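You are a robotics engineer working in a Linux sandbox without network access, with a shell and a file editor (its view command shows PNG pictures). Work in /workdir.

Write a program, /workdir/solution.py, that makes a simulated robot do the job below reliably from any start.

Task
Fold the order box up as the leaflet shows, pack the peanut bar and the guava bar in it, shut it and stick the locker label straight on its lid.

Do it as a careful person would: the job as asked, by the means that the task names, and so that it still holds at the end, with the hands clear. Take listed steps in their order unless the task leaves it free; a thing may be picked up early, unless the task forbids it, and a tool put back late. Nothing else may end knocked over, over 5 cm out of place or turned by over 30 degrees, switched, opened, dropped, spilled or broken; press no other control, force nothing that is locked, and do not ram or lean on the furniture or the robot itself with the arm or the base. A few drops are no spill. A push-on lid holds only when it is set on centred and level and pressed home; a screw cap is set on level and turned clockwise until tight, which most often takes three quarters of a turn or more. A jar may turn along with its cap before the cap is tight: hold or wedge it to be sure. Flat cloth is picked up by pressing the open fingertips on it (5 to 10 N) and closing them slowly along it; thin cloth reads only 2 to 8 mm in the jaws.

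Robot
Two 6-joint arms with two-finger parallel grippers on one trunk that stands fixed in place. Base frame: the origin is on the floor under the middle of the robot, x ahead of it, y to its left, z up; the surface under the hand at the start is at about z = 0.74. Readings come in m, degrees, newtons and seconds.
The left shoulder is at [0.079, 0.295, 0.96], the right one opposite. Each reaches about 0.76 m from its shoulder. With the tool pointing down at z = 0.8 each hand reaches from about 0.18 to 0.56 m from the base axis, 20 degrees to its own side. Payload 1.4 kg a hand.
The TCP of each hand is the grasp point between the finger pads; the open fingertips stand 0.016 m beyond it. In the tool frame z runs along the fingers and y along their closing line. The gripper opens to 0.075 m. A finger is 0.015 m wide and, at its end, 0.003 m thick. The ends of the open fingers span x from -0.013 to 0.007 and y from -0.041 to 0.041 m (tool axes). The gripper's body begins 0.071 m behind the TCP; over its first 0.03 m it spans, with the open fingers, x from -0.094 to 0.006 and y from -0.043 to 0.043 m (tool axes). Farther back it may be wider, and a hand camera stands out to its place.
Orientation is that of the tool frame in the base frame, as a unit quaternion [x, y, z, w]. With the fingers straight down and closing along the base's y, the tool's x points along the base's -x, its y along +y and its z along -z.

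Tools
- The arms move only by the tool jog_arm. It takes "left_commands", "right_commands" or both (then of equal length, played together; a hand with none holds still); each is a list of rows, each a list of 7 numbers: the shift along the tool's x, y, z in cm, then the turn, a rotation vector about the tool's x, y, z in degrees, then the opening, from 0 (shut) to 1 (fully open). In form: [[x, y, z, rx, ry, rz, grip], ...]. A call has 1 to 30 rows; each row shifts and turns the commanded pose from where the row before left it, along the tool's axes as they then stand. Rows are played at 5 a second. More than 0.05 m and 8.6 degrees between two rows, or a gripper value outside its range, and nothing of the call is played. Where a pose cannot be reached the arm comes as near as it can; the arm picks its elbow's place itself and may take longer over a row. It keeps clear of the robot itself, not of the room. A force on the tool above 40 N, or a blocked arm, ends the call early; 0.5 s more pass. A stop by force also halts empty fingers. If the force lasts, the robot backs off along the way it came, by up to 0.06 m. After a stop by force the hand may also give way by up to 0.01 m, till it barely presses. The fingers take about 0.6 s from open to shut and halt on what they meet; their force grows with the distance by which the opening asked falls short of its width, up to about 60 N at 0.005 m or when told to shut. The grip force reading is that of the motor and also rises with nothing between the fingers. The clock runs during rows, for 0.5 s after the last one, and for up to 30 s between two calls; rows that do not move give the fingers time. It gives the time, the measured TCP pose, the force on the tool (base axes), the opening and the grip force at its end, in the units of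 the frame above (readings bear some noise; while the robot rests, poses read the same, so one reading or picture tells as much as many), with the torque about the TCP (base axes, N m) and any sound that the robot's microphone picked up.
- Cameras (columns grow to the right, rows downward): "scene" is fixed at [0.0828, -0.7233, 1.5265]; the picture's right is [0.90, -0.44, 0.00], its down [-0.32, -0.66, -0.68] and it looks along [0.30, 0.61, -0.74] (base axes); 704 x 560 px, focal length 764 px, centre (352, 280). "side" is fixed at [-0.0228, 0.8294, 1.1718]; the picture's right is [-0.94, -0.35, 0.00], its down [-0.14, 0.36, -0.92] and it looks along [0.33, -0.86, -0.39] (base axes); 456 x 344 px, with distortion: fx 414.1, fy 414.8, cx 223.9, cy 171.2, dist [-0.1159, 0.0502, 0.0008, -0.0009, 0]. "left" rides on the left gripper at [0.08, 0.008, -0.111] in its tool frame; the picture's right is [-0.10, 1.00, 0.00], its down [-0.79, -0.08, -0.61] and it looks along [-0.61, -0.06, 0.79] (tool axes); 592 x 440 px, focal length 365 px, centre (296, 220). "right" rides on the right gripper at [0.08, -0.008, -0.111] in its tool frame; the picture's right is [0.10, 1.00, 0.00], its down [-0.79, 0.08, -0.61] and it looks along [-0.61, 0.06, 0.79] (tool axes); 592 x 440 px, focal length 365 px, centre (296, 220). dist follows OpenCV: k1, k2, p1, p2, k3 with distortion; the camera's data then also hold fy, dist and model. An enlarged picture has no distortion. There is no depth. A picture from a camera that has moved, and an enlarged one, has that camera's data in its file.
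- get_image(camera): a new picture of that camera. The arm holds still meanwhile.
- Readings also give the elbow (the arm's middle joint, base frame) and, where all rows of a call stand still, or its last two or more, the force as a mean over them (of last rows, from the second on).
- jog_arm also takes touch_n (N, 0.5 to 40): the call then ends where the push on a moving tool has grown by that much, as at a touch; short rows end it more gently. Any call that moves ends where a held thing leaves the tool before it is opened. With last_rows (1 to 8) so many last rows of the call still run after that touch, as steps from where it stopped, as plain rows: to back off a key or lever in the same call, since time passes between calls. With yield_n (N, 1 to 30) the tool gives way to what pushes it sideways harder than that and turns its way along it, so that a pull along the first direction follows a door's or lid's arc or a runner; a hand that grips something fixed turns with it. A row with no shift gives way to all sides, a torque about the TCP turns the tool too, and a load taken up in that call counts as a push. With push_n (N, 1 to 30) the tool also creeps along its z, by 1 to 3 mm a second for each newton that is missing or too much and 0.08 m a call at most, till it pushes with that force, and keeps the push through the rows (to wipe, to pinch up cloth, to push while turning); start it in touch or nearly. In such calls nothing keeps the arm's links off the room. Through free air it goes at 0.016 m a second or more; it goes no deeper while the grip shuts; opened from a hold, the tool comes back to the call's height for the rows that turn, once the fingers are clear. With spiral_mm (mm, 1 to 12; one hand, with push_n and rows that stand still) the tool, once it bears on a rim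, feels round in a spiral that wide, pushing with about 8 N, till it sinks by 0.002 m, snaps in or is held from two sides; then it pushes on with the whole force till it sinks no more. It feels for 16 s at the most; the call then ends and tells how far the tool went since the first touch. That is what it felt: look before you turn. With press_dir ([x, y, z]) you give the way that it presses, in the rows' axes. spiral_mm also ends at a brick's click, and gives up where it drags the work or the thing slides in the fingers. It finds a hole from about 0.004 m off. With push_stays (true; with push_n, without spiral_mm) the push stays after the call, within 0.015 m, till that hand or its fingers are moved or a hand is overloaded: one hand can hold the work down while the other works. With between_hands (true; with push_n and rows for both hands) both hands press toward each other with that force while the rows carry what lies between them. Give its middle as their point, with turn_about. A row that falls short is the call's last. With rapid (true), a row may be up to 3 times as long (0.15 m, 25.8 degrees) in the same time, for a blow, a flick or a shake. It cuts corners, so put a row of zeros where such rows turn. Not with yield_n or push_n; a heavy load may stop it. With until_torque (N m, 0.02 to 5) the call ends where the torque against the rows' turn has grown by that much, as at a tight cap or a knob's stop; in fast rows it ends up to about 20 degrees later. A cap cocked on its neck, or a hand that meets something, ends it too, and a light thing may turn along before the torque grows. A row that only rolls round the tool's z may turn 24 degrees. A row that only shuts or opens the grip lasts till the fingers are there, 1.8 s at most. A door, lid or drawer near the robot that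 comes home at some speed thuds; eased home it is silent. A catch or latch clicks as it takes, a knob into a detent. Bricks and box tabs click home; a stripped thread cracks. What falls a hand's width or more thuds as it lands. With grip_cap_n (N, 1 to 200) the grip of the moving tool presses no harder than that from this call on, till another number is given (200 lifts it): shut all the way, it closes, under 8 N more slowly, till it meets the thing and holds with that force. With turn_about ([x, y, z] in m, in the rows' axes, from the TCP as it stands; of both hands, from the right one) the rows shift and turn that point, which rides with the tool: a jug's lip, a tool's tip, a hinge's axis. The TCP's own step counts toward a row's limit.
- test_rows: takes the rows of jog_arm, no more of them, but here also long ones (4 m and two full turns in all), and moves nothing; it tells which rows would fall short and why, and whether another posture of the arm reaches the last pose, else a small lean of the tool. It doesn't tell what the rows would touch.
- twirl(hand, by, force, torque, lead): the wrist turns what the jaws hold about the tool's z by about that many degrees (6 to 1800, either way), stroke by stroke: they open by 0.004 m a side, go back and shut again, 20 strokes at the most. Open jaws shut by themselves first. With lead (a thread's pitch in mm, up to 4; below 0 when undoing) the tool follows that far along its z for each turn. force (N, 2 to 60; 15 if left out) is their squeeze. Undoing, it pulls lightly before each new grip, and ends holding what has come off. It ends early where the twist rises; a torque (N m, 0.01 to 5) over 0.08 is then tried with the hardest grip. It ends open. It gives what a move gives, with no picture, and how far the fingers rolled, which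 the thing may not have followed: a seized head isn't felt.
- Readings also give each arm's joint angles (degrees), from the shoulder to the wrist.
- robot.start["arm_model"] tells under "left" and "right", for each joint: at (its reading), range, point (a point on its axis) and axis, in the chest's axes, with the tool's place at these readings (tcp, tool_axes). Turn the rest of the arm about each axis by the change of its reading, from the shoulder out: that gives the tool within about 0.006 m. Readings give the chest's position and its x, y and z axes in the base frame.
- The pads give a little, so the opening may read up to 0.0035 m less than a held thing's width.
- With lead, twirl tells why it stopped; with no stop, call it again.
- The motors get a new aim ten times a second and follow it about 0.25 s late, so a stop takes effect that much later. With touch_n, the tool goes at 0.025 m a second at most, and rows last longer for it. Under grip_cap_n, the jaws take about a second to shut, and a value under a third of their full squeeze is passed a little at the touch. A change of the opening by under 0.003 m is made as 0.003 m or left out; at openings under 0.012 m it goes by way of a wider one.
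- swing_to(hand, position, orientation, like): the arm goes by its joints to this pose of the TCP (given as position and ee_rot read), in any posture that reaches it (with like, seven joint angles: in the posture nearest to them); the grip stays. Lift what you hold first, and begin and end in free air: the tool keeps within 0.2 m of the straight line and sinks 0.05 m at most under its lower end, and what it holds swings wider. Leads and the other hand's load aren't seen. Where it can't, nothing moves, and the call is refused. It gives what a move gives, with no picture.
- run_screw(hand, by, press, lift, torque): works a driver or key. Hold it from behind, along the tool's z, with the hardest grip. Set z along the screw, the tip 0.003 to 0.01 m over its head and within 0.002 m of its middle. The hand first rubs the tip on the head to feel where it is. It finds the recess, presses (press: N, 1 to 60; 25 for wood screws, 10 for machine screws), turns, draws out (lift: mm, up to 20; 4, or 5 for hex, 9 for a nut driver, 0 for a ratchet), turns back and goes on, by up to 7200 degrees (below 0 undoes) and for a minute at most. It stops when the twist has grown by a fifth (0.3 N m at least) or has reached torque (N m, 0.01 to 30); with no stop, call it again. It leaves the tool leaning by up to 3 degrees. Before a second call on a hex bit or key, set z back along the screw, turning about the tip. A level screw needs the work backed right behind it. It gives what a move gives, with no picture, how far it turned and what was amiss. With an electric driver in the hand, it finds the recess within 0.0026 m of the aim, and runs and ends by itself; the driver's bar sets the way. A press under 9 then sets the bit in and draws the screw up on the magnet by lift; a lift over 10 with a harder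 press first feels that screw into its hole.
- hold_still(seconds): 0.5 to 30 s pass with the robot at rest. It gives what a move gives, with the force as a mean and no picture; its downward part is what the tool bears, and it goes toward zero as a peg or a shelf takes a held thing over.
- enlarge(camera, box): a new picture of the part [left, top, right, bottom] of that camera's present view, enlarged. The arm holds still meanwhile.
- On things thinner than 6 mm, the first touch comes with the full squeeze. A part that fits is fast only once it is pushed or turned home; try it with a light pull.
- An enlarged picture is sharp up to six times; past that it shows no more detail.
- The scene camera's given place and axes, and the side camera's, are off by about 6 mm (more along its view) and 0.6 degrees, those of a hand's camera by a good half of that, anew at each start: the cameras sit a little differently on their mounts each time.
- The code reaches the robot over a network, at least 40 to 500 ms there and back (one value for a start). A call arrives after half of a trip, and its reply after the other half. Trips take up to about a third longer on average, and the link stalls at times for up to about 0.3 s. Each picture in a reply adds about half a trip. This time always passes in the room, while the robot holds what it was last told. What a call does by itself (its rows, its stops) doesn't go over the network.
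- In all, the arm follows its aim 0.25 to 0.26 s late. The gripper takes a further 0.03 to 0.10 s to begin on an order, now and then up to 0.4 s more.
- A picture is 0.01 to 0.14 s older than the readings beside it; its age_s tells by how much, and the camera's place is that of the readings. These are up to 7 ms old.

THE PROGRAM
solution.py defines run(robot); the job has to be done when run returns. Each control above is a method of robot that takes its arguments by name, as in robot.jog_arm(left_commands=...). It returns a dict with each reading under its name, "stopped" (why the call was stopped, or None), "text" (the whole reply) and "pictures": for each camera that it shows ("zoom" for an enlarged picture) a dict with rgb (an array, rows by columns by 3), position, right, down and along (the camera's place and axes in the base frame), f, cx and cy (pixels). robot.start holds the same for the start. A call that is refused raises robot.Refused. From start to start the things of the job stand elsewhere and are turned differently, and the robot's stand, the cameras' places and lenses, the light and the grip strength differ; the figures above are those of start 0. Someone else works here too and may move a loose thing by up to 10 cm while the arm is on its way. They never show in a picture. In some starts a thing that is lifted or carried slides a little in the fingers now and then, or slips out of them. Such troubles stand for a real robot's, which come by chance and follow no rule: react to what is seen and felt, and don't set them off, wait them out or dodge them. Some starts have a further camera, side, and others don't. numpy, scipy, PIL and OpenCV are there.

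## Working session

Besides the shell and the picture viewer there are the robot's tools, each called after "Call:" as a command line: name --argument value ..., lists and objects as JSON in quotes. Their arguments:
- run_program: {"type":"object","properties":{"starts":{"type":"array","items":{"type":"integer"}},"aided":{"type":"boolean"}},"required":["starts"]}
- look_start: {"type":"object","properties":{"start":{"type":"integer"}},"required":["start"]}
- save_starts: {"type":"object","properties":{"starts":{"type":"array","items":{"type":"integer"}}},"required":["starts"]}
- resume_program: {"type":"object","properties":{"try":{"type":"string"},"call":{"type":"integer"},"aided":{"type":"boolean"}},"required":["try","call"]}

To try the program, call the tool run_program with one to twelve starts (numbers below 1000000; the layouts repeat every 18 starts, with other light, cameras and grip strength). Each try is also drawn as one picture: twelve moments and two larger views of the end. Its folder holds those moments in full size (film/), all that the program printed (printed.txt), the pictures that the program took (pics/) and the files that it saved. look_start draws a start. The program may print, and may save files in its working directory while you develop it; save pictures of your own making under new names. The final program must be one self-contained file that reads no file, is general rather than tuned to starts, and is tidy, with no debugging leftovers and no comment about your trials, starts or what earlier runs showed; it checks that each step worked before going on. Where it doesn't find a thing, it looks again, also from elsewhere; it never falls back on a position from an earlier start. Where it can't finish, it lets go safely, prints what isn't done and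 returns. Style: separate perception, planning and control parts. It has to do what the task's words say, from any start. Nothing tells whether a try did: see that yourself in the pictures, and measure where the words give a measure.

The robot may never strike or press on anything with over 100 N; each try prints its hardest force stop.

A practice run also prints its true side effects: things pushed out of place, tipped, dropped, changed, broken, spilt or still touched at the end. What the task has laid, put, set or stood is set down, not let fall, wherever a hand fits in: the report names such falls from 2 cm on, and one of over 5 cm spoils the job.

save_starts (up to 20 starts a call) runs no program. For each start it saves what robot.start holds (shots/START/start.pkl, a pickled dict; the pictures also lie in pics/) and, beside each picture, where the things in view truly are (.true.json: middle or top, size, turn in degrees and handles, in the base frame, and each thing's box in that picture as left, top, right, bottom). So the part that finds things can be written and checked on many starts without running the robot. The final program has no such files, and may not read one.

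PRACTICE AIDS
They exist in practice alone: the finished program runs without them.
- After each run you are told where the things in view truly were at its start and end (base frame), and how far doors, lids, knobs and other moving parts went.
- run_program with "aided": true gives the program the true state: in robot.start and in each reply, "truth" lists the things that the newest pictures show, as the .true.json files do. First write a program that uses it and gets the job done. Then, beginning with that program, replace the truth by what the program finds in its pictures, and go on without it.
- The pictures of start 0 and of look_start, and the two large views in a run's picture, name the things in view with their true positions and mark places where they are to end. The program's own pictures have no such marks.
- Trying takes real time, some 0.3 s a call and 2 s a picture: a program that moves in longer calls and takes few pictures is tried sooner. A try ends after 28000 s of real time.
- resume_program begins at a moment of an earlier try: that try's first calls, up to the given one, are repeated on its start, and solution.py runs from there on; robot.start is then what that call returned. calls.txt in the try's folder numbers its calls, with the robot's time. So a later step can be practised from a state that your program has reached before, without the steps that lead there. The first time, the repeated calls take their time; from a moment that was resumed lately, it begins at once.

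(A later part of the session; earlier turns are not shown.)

```bash
cd /workdir && cat dev/a_util.py exp/dev1.py
```

```text
import pickle, time, os, sys, traceback, glob, json
np.set_printoptions(precision=3,suppress=True,linewidth=200)
DRY=False
TN={'front':'front wall','back':'back wall','lid':'lid','tuck':'tuck flap'}
for _k in SIDES: TN.update({_k+' front ear':_k+' front ear',_k+' back ear':_k+' back ear',_k+' wing':_k+' lid wing',_k+' outer':_k+' outer wall',_k+' top':_k+' wall top',_k+' inner':_k+' inner wall'})
ab=lambda k:''.join(w[0] for w in k.split()) if ' ' in k else k
rr=lambda v,n=0:','.join(f'{x:.{n}f}' for x in np.ravel(v))
yawof=lambda B:np.degrees(np.arctan2(B[1,0],B[0,0]))
FLAT0=dict.fromkeys(PANELS,0.)
def start_truth(S):
    o={}
    for f in glob.glob(f'/workdir/shots/{S%18}/pics/*.true.json'):
        T=json.load(open(f)); o.update({t['name']:t for t in (T if isinstance(T,list) else T['things'])})
    return o
def overlay(view,frames=None,seen=None,col=(0,255,0),im=None):
    if im is None: im=np.ascontiguousarray(np.clip(view.image*200,0,255).astype(np.uint8)[...,::-1])
    for n,q in PANELS.items() if frames else ():
        P=apply(frames[n],q.outline)
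        if apply(inv(view.place),P)[:,2].min()>0.01: cv2.polylines(im,[np.round(view.project(P)*8).astype(np.int32)],True,col,1,cv2.LINE_AA,3)
    if seen is not None:
        for uv,f,c in zip(view.project(seen.points+seen.across*(seen.offset*seen.found*MM)[:,None]),seen.found,seen.covered): cv2.circle(im,tuple(np.round(np.clip(uv,-99,999)*8).astype(int).tolist()),10,(0,255,0) if f else (255,128,0) if c else (0,0,255),-1,cv2.LINE_AA,3)
    return im
def montage(ims,tags=None,n=None,W=None):
    n=n or (min(3,len(ims)) if len(ims)!=4 else 2); W=W or min(700,1400//n); H=W*3//4; o=np.zeros((H*-(-len(ims)//n),W*n,3),np.uint8)
    for i,im in enumerate(ims):
        f=min(W/im.shape[1],H/im.shape[0]); im=cv2.resize(im,None,fx=f,fy=f,interpolation=cv2.INTER_AREA)[:H,:W].copy()
        if tags: cv2.putText(im,str(tags[i]),(4,16),0,.5,(0,255,255),1)
        o[i//n*H:i//n*H+im.shape[0],i%n*W:i%n*W+im.shape[1]]=im
    cv2.imwrite('/workdir/tmp/m.png',o)
DBG=[]
import pickle, time, os, re, sys, traceback
from scipy.optimize import least_squares
np.set_printoptions(precision=4,suppress=True,linewidth=200)
DRY=False
TN={'front':'front wall','back':'back wall','lid':'lid','tuck':'tuck flap'}
for _k in SIDES: TN.update({_k+' front ear':_k+' front ear',_k+' back ear':_k+' back ear',_k+' wing':_k+' lid wing',_k+' outer':_k+' outer wall',_k+' top':_k+' wall top',_k+' inner':_k+' inner wall'})
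def project(p,P):
    d=(np.asarray(P)-p['position']); z=d@p['along']
    return np.stack([p['cx']+p['f']*(d@p['right'])/z,p['cy']+p['f']*(d@p['down'])/z],-1)
def fingertips(rgb):
    g=cv2.GaussianBlur(rgb[...,0].astype(np.float32),(0,0),.6); up=4
    G=cv2.resize(g,None,fx=up,fy=up,interpolation=cv2.INTER_LINEAR)
    lo=cv2.erode(G,np.ones((21,21))); hi=cv2.dilate(G,np.ones((21,21)))
    m=np.where(hi-lo>40,G<(lo+hi)/2,G<100).astype(np.uint8); m[:int(130*up)]=0; m[260*up:]=0
    cs=sorted(cv2.findContours(m,cv2.RETR_EXTERNAL,cv2.CHAIN_APPROX_NONE)[0],key=cv2.contourArea)[-2:]; o=[]
    for c in cs:
        c=(c[:,0]+.5)/up-.5; y=c[:,1].min(); o.append([c[c[:,1]<y+1.5,0].mean(),y])
    return np.array(sorted(o))
class DevBody(Body):
    n=0; fresh=0
    def __init__(s,robot):
        super().__init__(robot); s.truth={}; s.note(robot.start); s.log=[]; s.res=[]; s.fixed={k:p for k,p in robot.start['pictures'].items() if k not in SIDES}
    def note(s,r):
        for t in r.get('truth') or []: s.truth[t['name']]=dict(t,n=s.n)
        s.t=r.get('t',getattr(s,'t',0))
    def call(s,name,**kw):
        s.n+=1
        if DRY:
            for a in s.arms.values(): a.q=a.aimed_q.copy(); a.opening=a.aimed_opening
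            return dict(stopped=None,text='',pictures={'x':s.fixed['scene']})
        r=super().call(name,**kw); s.note(r)
        if name not in('get_image','enlarge'): s.fresh=s.n
        if name=='jog_arm':
            for k,a in s.arms.items():
                if k+'_commands' in kw and not a.push.any(): s.res.append((s.n,k,a.aimed_q.copy(),a.q.copy(),a.slip.copy(),a.built.inverse(a.command),sys._getframe(3).f_code.co_name))
        if 'left_position' in r:
            for l in r['text'].split('\n'):
                if not l.startswith(('t:','left_','right_','chest','left joints','right joints','stops so')): print('  >>',s.n,l)
        return r
    def pic(s,cam,box=None,tag=''):
        r=s.call('get_image',camera=cam) if box is None else s.call('enlarge',camera=cam,box=[int(b) for b in box])
        p=dict(next(iter(r['pictures'].values()))); p.update(cam=cam,n=s.n,tag=tag,truth=dict(s.truth),arms={k:dict(q=a.q.copy(),slip=a.slip.copy(),tip=a.tip,opening=a.opening) for k,a in s.arms.items()})
        s.log.append(p); return p
class P(pickle.Pickler):
    def persistent_id(s,o):
        if isinstance(o,type) and globals().get(o.__name__) is o and o.__module__==Body.__module__: return o.__name__
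        if o is ROBOT: return 'ROBOT'
class U(pickle.Unpickler):
    def persistent_load(s,i): return globals()[i]
class Dev:
    def __init__(s,robot):
        s.body=DevBody(robot); s.world=World(); s.hands=Hands(s.body,s.world); s.arms=s.body.arms
        s.wb={k:white(p['rgb']) for k,p in robot.start['pictures'].items()}; s.sync()
    def zoom(s,P=(0,0,.03),cam='scene',r=.16,tag=''):
        P=apply(s.world.box,P)+r*np.array([[1,0,0],[-1,0,0],[0,1,0],[0,-1,0],[0,0,1],[0,0,-.3]]); p=s.body.fixed[cam]; uv=project(p,P); h,w=p['rgb'].shape[:2]
        return s.body.pic(cam,[max(0,uv[:,0].min()),max(0,uv[:,1].min()),min(w,uv[:,0].max()),min(h,uv[:,1].max())],tag)
    def truebox(s):
        T=s.body.truth; b=T['order box']; a=b['yaw']+90; c=np.array(b['centre']); A=[];Bq=[]; s.tip=np.degrees(np.arcsin(np.clip((c[2]-.7415)/.0565,0,1))) if b['tilt']>6 and not getattr(s,'flat',0) else 0.; f=lambda u:.0565+(u-.0565)*cos(s.tip)
        if s.world.box is not None:
            a0=np.degrees(np.arctan2(s.world.box[1,0],s.world.box[0,0])); a=a0+wrap(a-a0,180)
        for n,p in (('left outer wall',(0,.0932)),('right outer wall',(0,-.0932)),('front wall',(-.0565,0)),('back wall',(.0565,0))):
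            t=T.get('order box '+n)
            if t and t['n']>=s.body.fresh: A.append(p); Bq.append(t['pivot'][:2])
        A=np.array(A+[(0,0.)]);A[:,0]=f(A[:,0]);Bq=np.array(Bq+[c[:2]])
        if len(A)>3:
            a0,b0=A-A.mean(0),Bq-Bq.mean(0); a2=np.degrees(np.arctan2((a0[:,0]*b0[:,1]-a0[:,1]*b0[:,0]).sum(),(a0*b0).sum())); a+=np.clip(wrap(a2-a),-.5,.5)
        R=rot(Z,a); return pose(R,[*(Bq-A@R[:2,:2].T).mean(0),.7415])
    def sync(s):
        w=s.world; T=s.body.truth
        if DRY: return
        w.box=s.truebox()
        for e,g in (('front',-1),('back',1)):
            for k in SIDES:
                t=T.get(f'order box {k} {e} ear'); o=T.get(f'order box {e} wall')
                if t and o and t['n']>o['n'] and not s.tip and abs(t['axis'][2])>.1:
                    a=np.array(t['axis'])*np.sign(t['axis'][2]); o.update(n=t['n'],now=np.degrees(np.arctan2(a[2],g*a@w.box[:3,0])),pivot=apply(w.box,[g*.0565,0,0]))
        w.angles['bottom']=s.tip; w.angles.update({k:T['order box '+v]['now'] for k,v in TN.items() if 'order box '+v in T})
        for n in ('peanut bar','guava bar'):
            if n in T: w.things[n]=Block(pose(rot(Z,T[n]['yaw']),T[n]['centre']),np.array(T[n]['size'])/2,.012,2)
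        if 'locker label' in T and 'feeder' not in w.things:
            t=T['locker label']; L=pose(rot(Z,t['yaw']),t['centre']); w.things['feeder']=Block(L@pose(p=(0,.048,-.0375)),np.array([.06,.072,.0375]))
    def stale(s,names): return [n for n in names if n in TN and s.body.truth.get('order box '+TN[n],{'n':-1})['n']<s.body.fresh]
    def look(s,*names):
        for i in range(4):
            s.sync(); st=s.stale(names)
            if DRY or not st and s.body.truth['order box']['n']>=s.body.fresh: break
            c=apply(inv(s.world.box)@s.world.frames()[st[0]],PANELS[st[0]].outline.mean(0)) if st else (0,0,0)
            s.zoom(c,cam='scene' if i<2 or 'side' not in s.body.fixed else 'side',r=(.05,.09)[i%2])
        s.sync()
    def show(s,tag='',*sides):
        s.sync(); T=s.body.truth; b=T['order box']; ab=lambda k:''.join(w[0] for w in k.split()) if ' ' in k else k; B=s.world.box
        t=f"{s.body.n} {s.body.t:.0f}s {tag} box {B[0,3]*1e3:.0f},{B[1,3]*1e3:.0f},{np.degrees(np.arctan2(B[1,0],B[0,0])):.1f}{' TILT%d'%b['tilt'] if b['tilt'] else ''} "+' '.join(f"{ab(k)}={v:.0f}"+('?' if s.stale([k]) else '') for k,v in s.world.angles.items() if abs(v)>=1 and not(s.world.is_fast(k) and abs(v-90)<3 and getattr(s,'quiet',0)))
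        for k in sides:
            a=s.arms[k]; r=lambda v:','.join(f'{x:.0f}' for x in v); t+=f" | {k[0]} {r(apply(inv(B),a.tip[:3,3])*1e3)} e{r((a.tip[:3,3]-a.aim[:3,3])*1e3)} w{np.round(a.exerted(),1)}"+(f" o{a.opening*1e3:.1f}" if a.opening>.0005 else '')
        print(re.sub(r'\s+',' ',t))
    def do(s,moves,touched,spots,tag='',each=(),watch=(),pics=()):
        t0=time.process_time()
        try: m=s.hands.prepare(moves,touched,spots)
        except Failure: why(moves); raise
        h=s.hands.holding
        print(f'# {tag} {m.side} {m.note} cost {m.cost:.2f} | hold {h.note} {np.round(-h.steps[0].tip[:2,2],2)} | cpu {time.process_time()-t0:.1f}'.replace('array','').replace('np.float64',''))
        s.steps(m,tag,each,watch,pics); return m
    def go(s,m,tag='',each=(),watch=(),pics=(),touched=None):
        if isinstance(m,list): m=s.hands.planner.best(m,watch if touched is None else touched)
        explain(s,m,watch if touched is None else touched); s.hands.travel(m.side,m.steps[0].tip,m.steps[0].opening); s.steps(m,tag,each,watch,pics); return m
    def steps(s,m,tag='',each=(),watch=(),pics=()):
        if each: s.look(*watch)
        cuts=list(range(1,len(m.steps))) if each is True else sorted({c%len(m.steps) for c in each}|{len(m.steps)-1}); i=1
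        for c in cuts:
            s.hands.lead(m.side,m.steps[i:c+1]); i=c+1
            if c in pics or c-len(m.steps) in pics:
                for cam in getattr(s,'cams',['scene']): s.handpic(cam,f'{tag}{c}') if cam in SIDES else s.zoom(cam=cam,tag=f'{tag}{c}')
            if c==cuts[-1]: s.look(*watch)
            if DRY: s.world.angles.update(m.steps[c].angles); continue
            s.show(f' {tag}{c}',m.side)
    def handpic(s,k,tag='',over=True):
        if DRY: return
        p=s.body.pic(k,tag=tag); s.sync(); a=s.arms[k]; p['C']=a.tip@a.model.mount; p['box']=s.world.box; p['angles']=dict(s.world.angles); p['raw']=p['rgb']
        if over: p['rgb']=draw(p,p['C'],s.world.frames())[...,::-1]
    def need(s,name,lo,hi=200):
        if not DRY and not lo<=s.world.angles[name]<=hi: raise Failure(f'{name} at {s.world.angles[name]}')
    def checkpoint(s,name):
        if DRY: return
        log,s.body.log=s.body.log,[]; P(open(f'ck_{name}.pkl','wb')).dump(s); s.body.log=log; print('CHECKPOINT',name,os.path.basename(os.getcwd()),s.body.n)
    def calibrate(s):
        B=s.world.box; obs=[]; H=s.hands; PV=pose(p=[0,0,.13])
        for k in SIDES: H.park(k)
        for k in SIDES:
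            g=SIGN[k]
            for hd,ln,h in [(-20,(10,5),.17),(-90,(0,0),.08),(-90,(-20,25),.04),(-50,(20,0),.03),(0,(-25,0),.05),(10,(0,35),.04),(60,(15,20),.08),(80,(-10,10),.03)]:
                ms=[]
                for du,dv,dh in product((0,.03,.06),(.0,.04,.08,.12,.16),(0,-10,-25)):
                    R=hand(g*(hd+dh*np.sign(hd)),(ln[0],g*ln[1])); ms.append(Move(k,[Step(pose(R,apply(B,[du,g*dv,h])),.075)],abs(dv-.12)*5+du*3+abs(dh)/30))
                try: m=H.planner.best(ms,())
                except Failure: continue
                H.travel(k,m.steps[0].tip,.075); p=s.body.pic(k); f=flatfit(p,B,s.wb[k])
                if f['inl']>50 and np.median(abs(f['r']))<.3: obs.append((k,p,inv(B)@f['C']@PV,np.linalg.cholesky(np.linalg.inv(f['cov']+np.diag([.0004**2]*3+[.0015**2]*3))).T))
            H.park(k)
        tips={k:fingertips(np.median([o[1]['rgb'] for o in obs if o[0]==k],0)) for k in SIDES}
        def res(x):
            o=[]
            for i,k in enumerate(SIDES):
                m=s.arms[k].model; m.adopt(x[30*i:30*i+30]); O=[q for q in obs if q[0]==k]; p=O[0][1]; q,sl=(np.array([y[1]['arms'][k][n] for y in O]) for n in('q','slip'))
                D=np.array([inv(B@y[2]) for y in O])@m.chain.forward(q+m.error(q,sl))@m.mount@PV
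                o+=[((m.values-m.USUAL)/m.SPREAD).ravel(),(proj(m.mount,p,np.array([[.0068,-.0388,-.0025],[.0068,.0388,-.0025]]))-tips[k]).ravel()/.5,np.einsum('nij,nj->ni',[y[3] for y in O],np.c_[D[:,:3,3],log_rot(D[:,:3,:3])]).ravel()]
            return np.concatenate(o)
        r=least_squares(res,np.tile(ArmModel.USUAL.ravel(),2),max_nfev=5); res(r.x)
        print('cal',len(obs),np.round(r.x[18:23],1),np.round(r.x[48:53],1),'rms %.2f'%r.fun.std())
        for a in s.arms.values(): a.aim=a.tip; a.aimed_q=a.q.copy()
def restore(run,name): return U(open(f'/workdir/runs/{run}/ck_{name}.pkl','rb')).load()
def run(robot):
    global ROBOT,D; ROBOT=robot; D=None
    try: main(robot)
    except Exception as e: print('EXC',repr(e),[(f.name,f.lineno) for f in traceback.extract_tb(e.__traceback__)][1:])
    if D and not DRY: pickle.dump(dict(log=D.body.log,res=D.body.res,models={k:dict(values=a.model.values,given_mount=a.model.given_mount) for k,a in D.arms.items()}),open('log.pkl','wb')); print('\n'*2500)
def why(moves,n=3):
    o=[]
    for m in moves:
        ch=D.arms[m.side].chain; q=ch.inverse(np.array([s.tip for s in m.steps])); j=joint_margin(q); sh=np.nan_to_num(SHELF.gaps(arm_balls(ch,q,np.array([s.opening for s in m.steps]))).min(1),nan=1)
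        o.append((min(j.min(),sh.min()*1e3-8),m.side,m.note,'step',int(j.argmin()),np.round(q[j.argmin()]),'shelf',int(sh.argmin()),int(sh.min()*1e3)))
    for e in sorted(o,key=lambda e:-e[0])[:n]: print('  why %.0f'%e[0],*e[1:])
def explain(d,m,touched=()):
    P=d.hands.planner; ch=d.arms[m.side].chain; q=ch.inverse(np.array([s.tip for s in m.steps])); o={}
    for i,s in enumerate(m.steps):
        g,b=P.gaps(arm_balls(ch,q[i],s.opening),s.angles,touched)
        for n in g:
            if g[n]<b[n].berth: o[n]=min(o.get(n,(99,0)),(int(g[n]*1e3),i))
    a=d.arms[OTHER[m.side]]; g=ball_gaps(arm_balls(ch,q,np.array([s.opening for s in m.steps])),arm_balls(a.chain,a.true_joints,a.opening))
    if g.min()<.035: o['ARM']=(int(g.min()*1e3),int(g.argmin()))
    g=P.own_room(m.side,q,np.array([s.opening for s in m.steps]),np.array([s.push for s in m.steps]))
    if g.min()<.02: o['OWN']=(int(g.min()*1e3),int(g.argmin()))
    print(m.side,str(m.note).replace('np.float64',''),'%.2f'%m.cost,o,'margin %.0f'%joint_margin(P.as_read(m.side,q)).min())
```

```bash
cd /workdir && for i in 17 18 19 20 21 26 27 28 29 30 31 32 33 34 35 36; do echo "--- e$i"; cat exp/e$i.py | cut -c1-330; done
```

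```text
--- e17
def main(robot):
    global D
    d=D=restore('037_start4','S3'); w=d.world; H=d.hands
    spots=[(10,v,1.5,0) for v in (-190,190)]
    d.do(back_wall_folds(w,141),['tuck'],spots,'S2',each=(3,5,9),watch=['back','lid'])
    d.checkpoint('S2')
    for k in SIDES:
        for e in ('front','back'):
            n=f'{k} {e} ear'; d.do(ear_folds(w,n,150),[n,e],spots+[(0,v,1.5,90) for v in (-100,100)],n,each=(3,5,9),watch=[n,e],pics=(9,))
    d.checkpoint('ears')
--- e18
def main(robot):
    global D
    d=D=restore('041_start4','lift'); w=d.world; H=d.hands
    k='left'; W=[k+' outer',k+' top',k+' inner']; n='right back ear'; E=[n,'right front ear']
    d.do(ear_folds(w,n,140),[n,'back'],[(0,50,1.5,0),(0,50,1.5)],n,each=(5,9),watch=[n,'back']); H.let_go(); H.park('left'); d.look(*E); d.checkpoint('ears')
    m=H.planner.best(ear_holds(w,'right'),E); H.travel('right',m.steps[0].tip,m.steps[0].opening); d.steps(m,'hold',True,E,(2,4)); H.holding=m; d.checkpoint('hold')
    m=H.planner.best(side_rolls(w,k),W+[k+' front ear',k+' back ear']); print(m.note,m.cost); H.travel(k,m.steps[0].tip,0.)
    d.steps(m,'roll',(6,8,9,10,11,12,13,14),W+['back'],(-8,-3))
    d.checkpoint('roll')
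--- e19
def main(robot):
    global D
    d=D=restore('041_start4','lift'); w=d.world; H=d.hands
    n='right back ear'; d.cams=['right']
    m=H.prepare(ear_folds(w,n,140),[n,'back'],[(0,50,1.5,0),(0,50,1.5)]); d.handpic('right','s0')
    m.steps=m.steps[:4]; d.steps(m,'e',each=(1,2,3),watch=[n,'back'],pics=(1,2,3)); print(d.arms['right'].q)
--- e20
def main(robot):
    global D
    d=D=Dev(robot); w=d.world; H=d.hands; d.calibrate(); d.zoom(r=.3); d.sync(); rg=np.random.default_rng(1)
    for k in SIDES:
        n=0; a=d.arms[k]; got=[]
        while len(got)<(2 if DRY else 36):
            R=hand(rg.uniform(-150,150),np.array([rg.uniform(-45,30),SIGN[k]*rg.uniform(-35,60)])); T=pose(R,apply(w.box,[rg.uniform(-.1,.12),SIGN[k]*rg.uniform(-.02,.2),rg.uniform(.03,.14)]))
            C=T@TIP_TO_TCP@a.model.mount; P=apply(w.box,EP); uv=proj(C,robot.start['pictures'][k],P)
            if ((uv>0)&(uv<[592,330])).all(1).sum()<110: continue
            try: m=H.planner.best([Move(k,[Step(T,.075)])],())
            except Failure: continue
            if m.cost<.7: got.append(T)
        while got:
            T=got.pop(int(np.argmin([np.abs(inverse(k,T@TIP_TO_TCP)-a.q).max() for T in got]))); H.travel(k,T,.075); d.body.pic(k,tag='rich')
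        H.park(k)
--- e21
def main(robot):
    global D
    d=D=restore('048_start4','S1'); w=d.world; H=d.hands; k=H.gripping='left'
    held=inv(w.frames()['front'])@d.arms[k].tip
    w.box=pose(p=(.35,.035,.7415))
    st=[Step(w.frames(bottom=b,front=f)['front']@held) for b,f in ((15,50),(0,62))]
    H.lead(k,st); d.flat=1; d.look('front','back'); d.show('placed',k); w.angles['bottom']=0
    spots=[(10,v,1.5,0) for v in (-190,190)]; F=['front','left front ear','right front ear']; sp2=[(25,v,1.5,90) for v in (-100,-50,50,100)]
    mv,hold=H.planner.best_with_hold([replace(x,steps=[Step(st[-1].tip,.04)]+x.steps) for x in front_wall_folds(w,142) if x.side==k],F,H.holds(sp2)); H.take_hold(hold)
    H.lead(k,[replace(st[-1],opening=.04),Step(drawn_back(st[-1].tip,.045),.04)]); H.gripping=None; d.look('front','back')
    d.do(front_wall_folds(w,142),F,sp2,'S3',each=(-6,),watch=['front','back']); d.checkpoint('S3')
    d.do(back_wall_folds(w,141),['tuck'],spots,'S2',each=(-5,),watch=['back','lid']); d.need('back',70)
    d.checkpoint('S2')
    for k in SIDES:
        for e in ('front','back'):
            n=f'{k} {e} ear'; d.do(ear_folds(w,n,150),[n],spots+[(0,v,1.5,90) for v in (-100,100)],n,each=(3,5,9),watch=[n,e]); d.need(n,70)
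    d.checkpoint('ears')
    d.do(front_wall_folds(w,96),F,spots,'F',watch=F); d.do(back_wall_folds(w,90),['tuck'],spots,'B',watch=['back','lid']); d.checkpoint('re')
    k='left'; W=[k+' outer',k+' top',k+' inner']
    d.do(side_lifts(w,k),W,[(-10,-30,1.5,0),(-10,-50,1.5,0),(-10,-30,1.5,90)],'lift',watch=W); d.need(W[0],8); d.checkpoint('lift')
--- e26
def main(robot):
    global D
    d=D=restore('056_start4','lift'); w=d.world; H=d.hands
    k='right'; E=['right back ear','right front ear']
    H.let_go(); d.look(*E)
    R=w.box[:3,:3]@hand(0,(-26,0))
    at=lambda z,o,**kw:Step(standing(R,apply(w.box,[.004,-.0895,z*MM])),o*MM,**kw)
    m=Move(k,[at(75,30),at(20,30,exact=True),at(20,8),at(20,0),at(12,0,push=-5*Z,pace=.002),at(1.5,0,push=-8*Z,pace=.002),at(1.5,0,push=-18*Z,angles=dict(front=90,back=90))])
    explain(d,m,E); H.travel(k,m.steps[0].tip,.03); H.lead(k,m.steps[1:3]); d.look(*E); d.show('at',k); d.zoom((0,-.09,.03),r=.08,tag='a')
    d.body.call('jog_arm',right_commands=[[0,0,0,0,0,0,0]]*5,grip_cap_n=5); d.arms[k].aimed_opening=0.
    d.steps(replace(m,steps=m.steps[2:]),'hold',True,E); d.zoom((0,-.09,.03),r=.08,tag='b'); H.holding=m; d.checkpoint('hold')
--- e27
def main(robot):
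    global D
    d=D=restore('060_start4','hold'); w=d.world; H=d.hands
    k='left'; W=[k+' outer',k+' top',k+' inner']; T=W+[k+' front ear',k+' back ear']
    m=H.planner.best(side_rolls(w,k),T); explain(d,m,T); H.travel(k,m.steps[0].tip,0.)
    m.steps=m.steps[:-3]; s=m.steps[-1];  r=lambda:print('   ',[w.angles[n] for n in W])
    d.steps(m,'roll',(10,12,13,14),T)
    d.checkpoint('rolled')
    d.body.squeeze(k,8); d.look(*W); d.show('pinch',k); r()
    H.lead(k,[Step(s.tip,0.,-8*Z,dwell=1.)]); d.look(*W); d.show(f'press',k); r()
    H.lead(k,[Step(s.tip,.016)]); d.look(*W); d.show(f'open',k); r()
    H.lead(k,[Step(s.tip,.035),Step(shifted(s.tip,.06*Z),.035)]); d.look(*W); d.show(f'up',k); r(); d.checkpoint('up')
--- e28
def main(robot):
    global D
    d=D=restore('062_start4','rolled'); w=d.world; H=d.hands
    k='left'; W=[k+' outer',k+' top',k+' inner']; T=W; a=d.arms[k]
    t=a.aim; r=lambda:print('   ',[w.angles[n] for n in W])
    H.lead(k,[Step(t,.016)]); d.look(*T); d.show(f'open',k); r()
    H.lead(k,[Step(t,.035),Step(shifted(t,.05*Z),.035)]); d.look(*T); d.show(f'up',k); r()
    d.handpic('left','end',False)
    if w.angles[k+' outer']>85:
      R=t[:3,:3]; tip=standing(R,apply(w.box,[-.01,.089,.0605]))
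      H.lead(k,[Step(shifted(tip,.015*Z),exact=True),Step(tip,pace=.003)])
      for f in (3,8,14):
        H.lead(k,[Step(tip,0.,-f*Z)]); d.look(*T); d.show(f'press{f}',k); r()
--- e29
def main(robot):
    global D
    d=D=restore('067_start4','left'); w=d.world; H=d.hands; d.quiet=1; S=lambda k:[k+' '+x for x in ('outer','top','inner','front ear','back ear')]
    k='right'; T=S(k); W=T[:3]; sp=[(-10,88,59.6)]
    d.do(side_lifts(w,k),W,sp,'lift',watch=W); d.need(W[0],8)
    m=d.do([replace(m,steps=m.steps[:-4]) for m in side_rolls(w,k)],T,sp,'roll',(),W); d.last=m.steps[-1]; d.checkpoint('near')
    s=d.last; out=SIGN[k]*w.box[:3,1]
    H.lead(k,[replace(s,tip=shifted(s.tip,.009*Z))]); d.look(*W); d.show('up',k)
    d.body.squeeze(k,6); d.look(*W); d.show('pinch',k)
    H.lead(k,[Step(shifted(s.tip,.009*Z+.004*out),0.,-5*Z),Step(shifted(s.tip,.004*out),0.,-12*Z,pace=.002)]); d.look(*W); d.show('slide',k)
    H.lead(k,[Step(shifted(s.tip,.004*out),0.),Step(shifted(s.tip,.004*out),.035),Step(shifted(s.tip,.004*out+.07*Z),.035)]); d.look(*W); d.show('off',k); d.need(W[2],85)
    H.let_go(); H.park('left')
    d.go(top_press(w,k),'top',(),T)
    for k in SIDES: H.park(k)
    d.look('front','back','lid','tuck','left wing','right wing'); d.show('end'); d.zoom(P=(0,0,.08),tag='end',r=.2); d.checkpoint('tray')
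--- e30
def main(robot):
    global D
    d=D=restore('071_start4','tray'); w=d.world; H=d.hands
    def barpose(n):
        t=d.body.truth[n]; return pose(rot(Z,t['yaw']+90),[*t['centre'][:2],.7485])
    def tell(n,tag,P):
        d.zoom(apply(inv(w.box),P),r=.07); t=d.body.truth[n]; print(tag,n,np.round(apply(inv(w.box),t['centre'])*1e3),t['yaw'],t['tilt'],t['n']>=d.body.fresh)
    def carry(n,moves):
        w.things.pop(n); m=H.planner.best(moves,()); explain(d,m); k=m.side; S=m.steps
        H.travel(k,S[0].tip,WIDEST); H.lead(k,S[1:3]); d.body.squeeze(k,5); print('opening',d.arms[k].opening); H.lead(k,S[3:4])
        r=[i for i,s in enumerate(S) if i>3 and s.opening][0]
        H.travel(k,S[4].tip,0.,np.array([[x,0,0,.028] for x in (-.03,0,.03)])); H.lead(k,S[5:r]); d.show('down',k); H.lead(k,S[r:]); tell(n,'laid',S[r].tip[:3,3]); return m
    carry('peanut bar',bar_packs(w,barpose('peanut bar'),-32))
    G=pose(p=(.46,.3,.7485)); carry('guava bar',bar_shifts(barpose('guava bar'),[G])); d.sync()
    if DRY: w.things['guava bar']=0
    carry('guava bar',bar_packs(w,G if DRY else barpose('guava bar'),32)); H.park('left'); d.zoom(P=(0,0,.03),tag='end',r=.12); d.show('end'); tell('peanut bar','',w.box[:3,3])
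    for k in SIDES: d.body.squeeze(k,200,.03,1)
    d.checkpoint('packed')
--- e31
def main(robot):
    global D
    d=D=restore('072_start4','packed'); w=d.world; H=d.hands
    def hold(h,T):
        o=h.side; explain(d,h,T); H.travel(o,h.steps[0].tip,h.steps[0].opening); H.lead(o,h.steps[1:2]); d.body.squeeze(o,25); H.lead(o,h.steps[3:]); H.holding=h
    def free(): h=H.holding; H.holding=None; H.lead(h.side,h.steps[2::-1])
    hold(wing_hold(w,'right'),['right wing'])
    d.go(flap_folds(w,'left','tuck',132),'tuck',(3,5,7,9),['tuck','lid'],(9,),['tuck']); free(); H.park('left'); d.look('tuck','lid'); d.need('tuck',60); d.checkpoint('tuck')
    for k in SIDES:
        hold(front_hold(w,OTHER[k]),['front']); n=k+' wing'
        d.go(flap_folds(w,k,n,168),'wing',(10,),[n,'lid'],(),[n])
        free(); H.park(k); H.park(OTHER[k]); d.need(n,80)
    d.look('tuck','lid'); d.checkpoint('wings')
--- e32
def main(robot):
    global D
    d=D=restore('074_start4','wings'); w=d.world; H=d.hands
    d.go(tuck_folds(w,122),'tuck',(7,8,9),['tuck','lid'],(9,),['tuck']); d.need('tuck',55); H.park('right'); d.checkpoint('tuck')
    d.go(lid_shuts(w),'shut',True,['tuck','lid'],(7,10,-1),['tuck','lid']); d.checkpoint('shut')
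--- e33
def main(robot):
    global D
    d=D=restore('080_start4','tuck'); w=d.world; H=d.hands
    m=H.planner.best(lid_shuts(w),['tuck','lid']); a=replace(m,steps=m.steps[:-6]); b=replace(m,steps=m.steps[-7:])
    d.go(a,'shut',True,['tuck','lid'],(5,-1),['tuck','lid']); d.need('lid',66); d.need('tuck',100,130); d.checkpoint('in')
    d.steps(b,'press',True,['tuck','lid'],(2,-1)); d.checkpoint('shut')
--- e34
def main(robot):
    global D
    d=D=restore('081_start4','shut'); w=d.world; H=d.hands; H.park('left')
    t=d.body.truth['locker label']; L=pose(rot(Z,t['yaw']+90),t['centre']); P=apply(inv(w.box),t['centre'])
    d.zoom(P,r=.07,tag='scene'); d.zoom(P,cam='side',r=.07,tag='side')
    for lean,back,up in ((10,.07,.03),(60,.07,.0)):
        d.go([Move('right',[Step(L@pose(hand(0,(-lean,0)),(-back,0,up)),.075)]*2)]); d.handpic('right','h',False)
--- e35
def lgrip(L,angle,flip,slant,back=.011,up=.003):
    out=-L[:3,0]; ax=np.cross(out,Z); ray=lambda a:cos(a)*out+sin(a)*Z
    y,z=flip*ray(angle+90),-cos(slant)*ray(angle)-sin(slant)*ax
    return pose(np.column_stack([np.cross(y,z),y,z]),L[:3,3]+back*out+up*Z)
def lab(d,tag,cams=('side',),r=.05):
    if DRY: return
    P=apply(inv(d.world.box),d.arms['right'].tip[:3,3])
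    for c in cams: d.handpic(c,tag,False) if c in SIDES else d.zoom(P+[0,0,-.02],cam=c,r=r,tag=tag)
    t=d.body.truth['locker label']; a=d.arms['right']; print(tag,d.body.n,t['n'],t['centre'],t['size'],t['yaw']+90,t['tilt'],t['foot_top_z'],'tip',np.round(a.tip[:3,3],4),np.round(a.exerted(),1),a.opening)
def main(robot):
    global D
    d=D=restore('081_start4','shut'); w=d.world; H=d.hands; H.park('left')
    t=d.body.truth['locker label']; L=pose(rot(Z,t['yaw']+90),t['centre']); w.things['feeder']=Block(L@pose(p=(.068,0,-.0395)),np.array([.06,.06,.0355]))
    G=lgrip(L,40,-1,0)
    d.go([Move('right',[Step(drawn_back(G,.05),.04),Step(drawn_back(G,.025),.04),Step(G,.04,exact=True)])],touched=('feeder',)); lab(d,'open')
    H.lead('right',[Step(G,.02),Step(G,.01)]); d.body.squeeze('right',25); lab(d,'shut')
    H.lead('right',[Step(drawn_back(shifted(G,.012*Z),.002),pace=.003)]); lab(d,'peel')
    H.lead('right',[Step(drawn_back(shifted(G,.04*Z),.03),pace=.004)]); lab(d,'up',('side','scene','right'))
    d.checkpoint('label')
--- e36
def main(robot):
    global D
    d=D=restore('083_start4','label'); w=d.world; H=d.hands
    L=w.box@pose(p=(0,0,.0575)); G=lgrip(L,40,-1,0,.009,.0025)
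    d.go([Move('right',[Step(shifted(G,.05*Z)),Step(shifted(G,.02*Z),exact=True)])],touched=('lid',)); lab(d,'over',('scene',),.07)
    H.lead('right',[Step(G,pace=.003),Step(G,push=-2*Z)]); lab(d,'down',('scene',),.07)
    T=standing(hand(-90,(0,25)),apply(L,[.012,.018,0]))
    d.go([Move('left',[Step(shifted(T,.04*Z+.02*Y)),Step(shifted(T,.008*Z),exact=True),Step(T,pace=.003),Step(T,push=-6*Z)])],touched=('lid',)); lab(d,'press',('scene',),.07)
    O=shifted(G,-G[:3,1]*.005)
    H.lead('right',[Step(O,.01),Step(O,.01),Step(shifted(O,-.025*X),.01,pace=.003),Step(shifted(O,-.03*X+.02*Z-.02*Y),.01)]); lab(d,'out',('scene','side'),.07)
    H.lead('left',[Step(T),Step(shifted(T,.04*Z+.02*Y))]); lab(d,'free',('side',),.07)
    d.checkpoint('laid')
```

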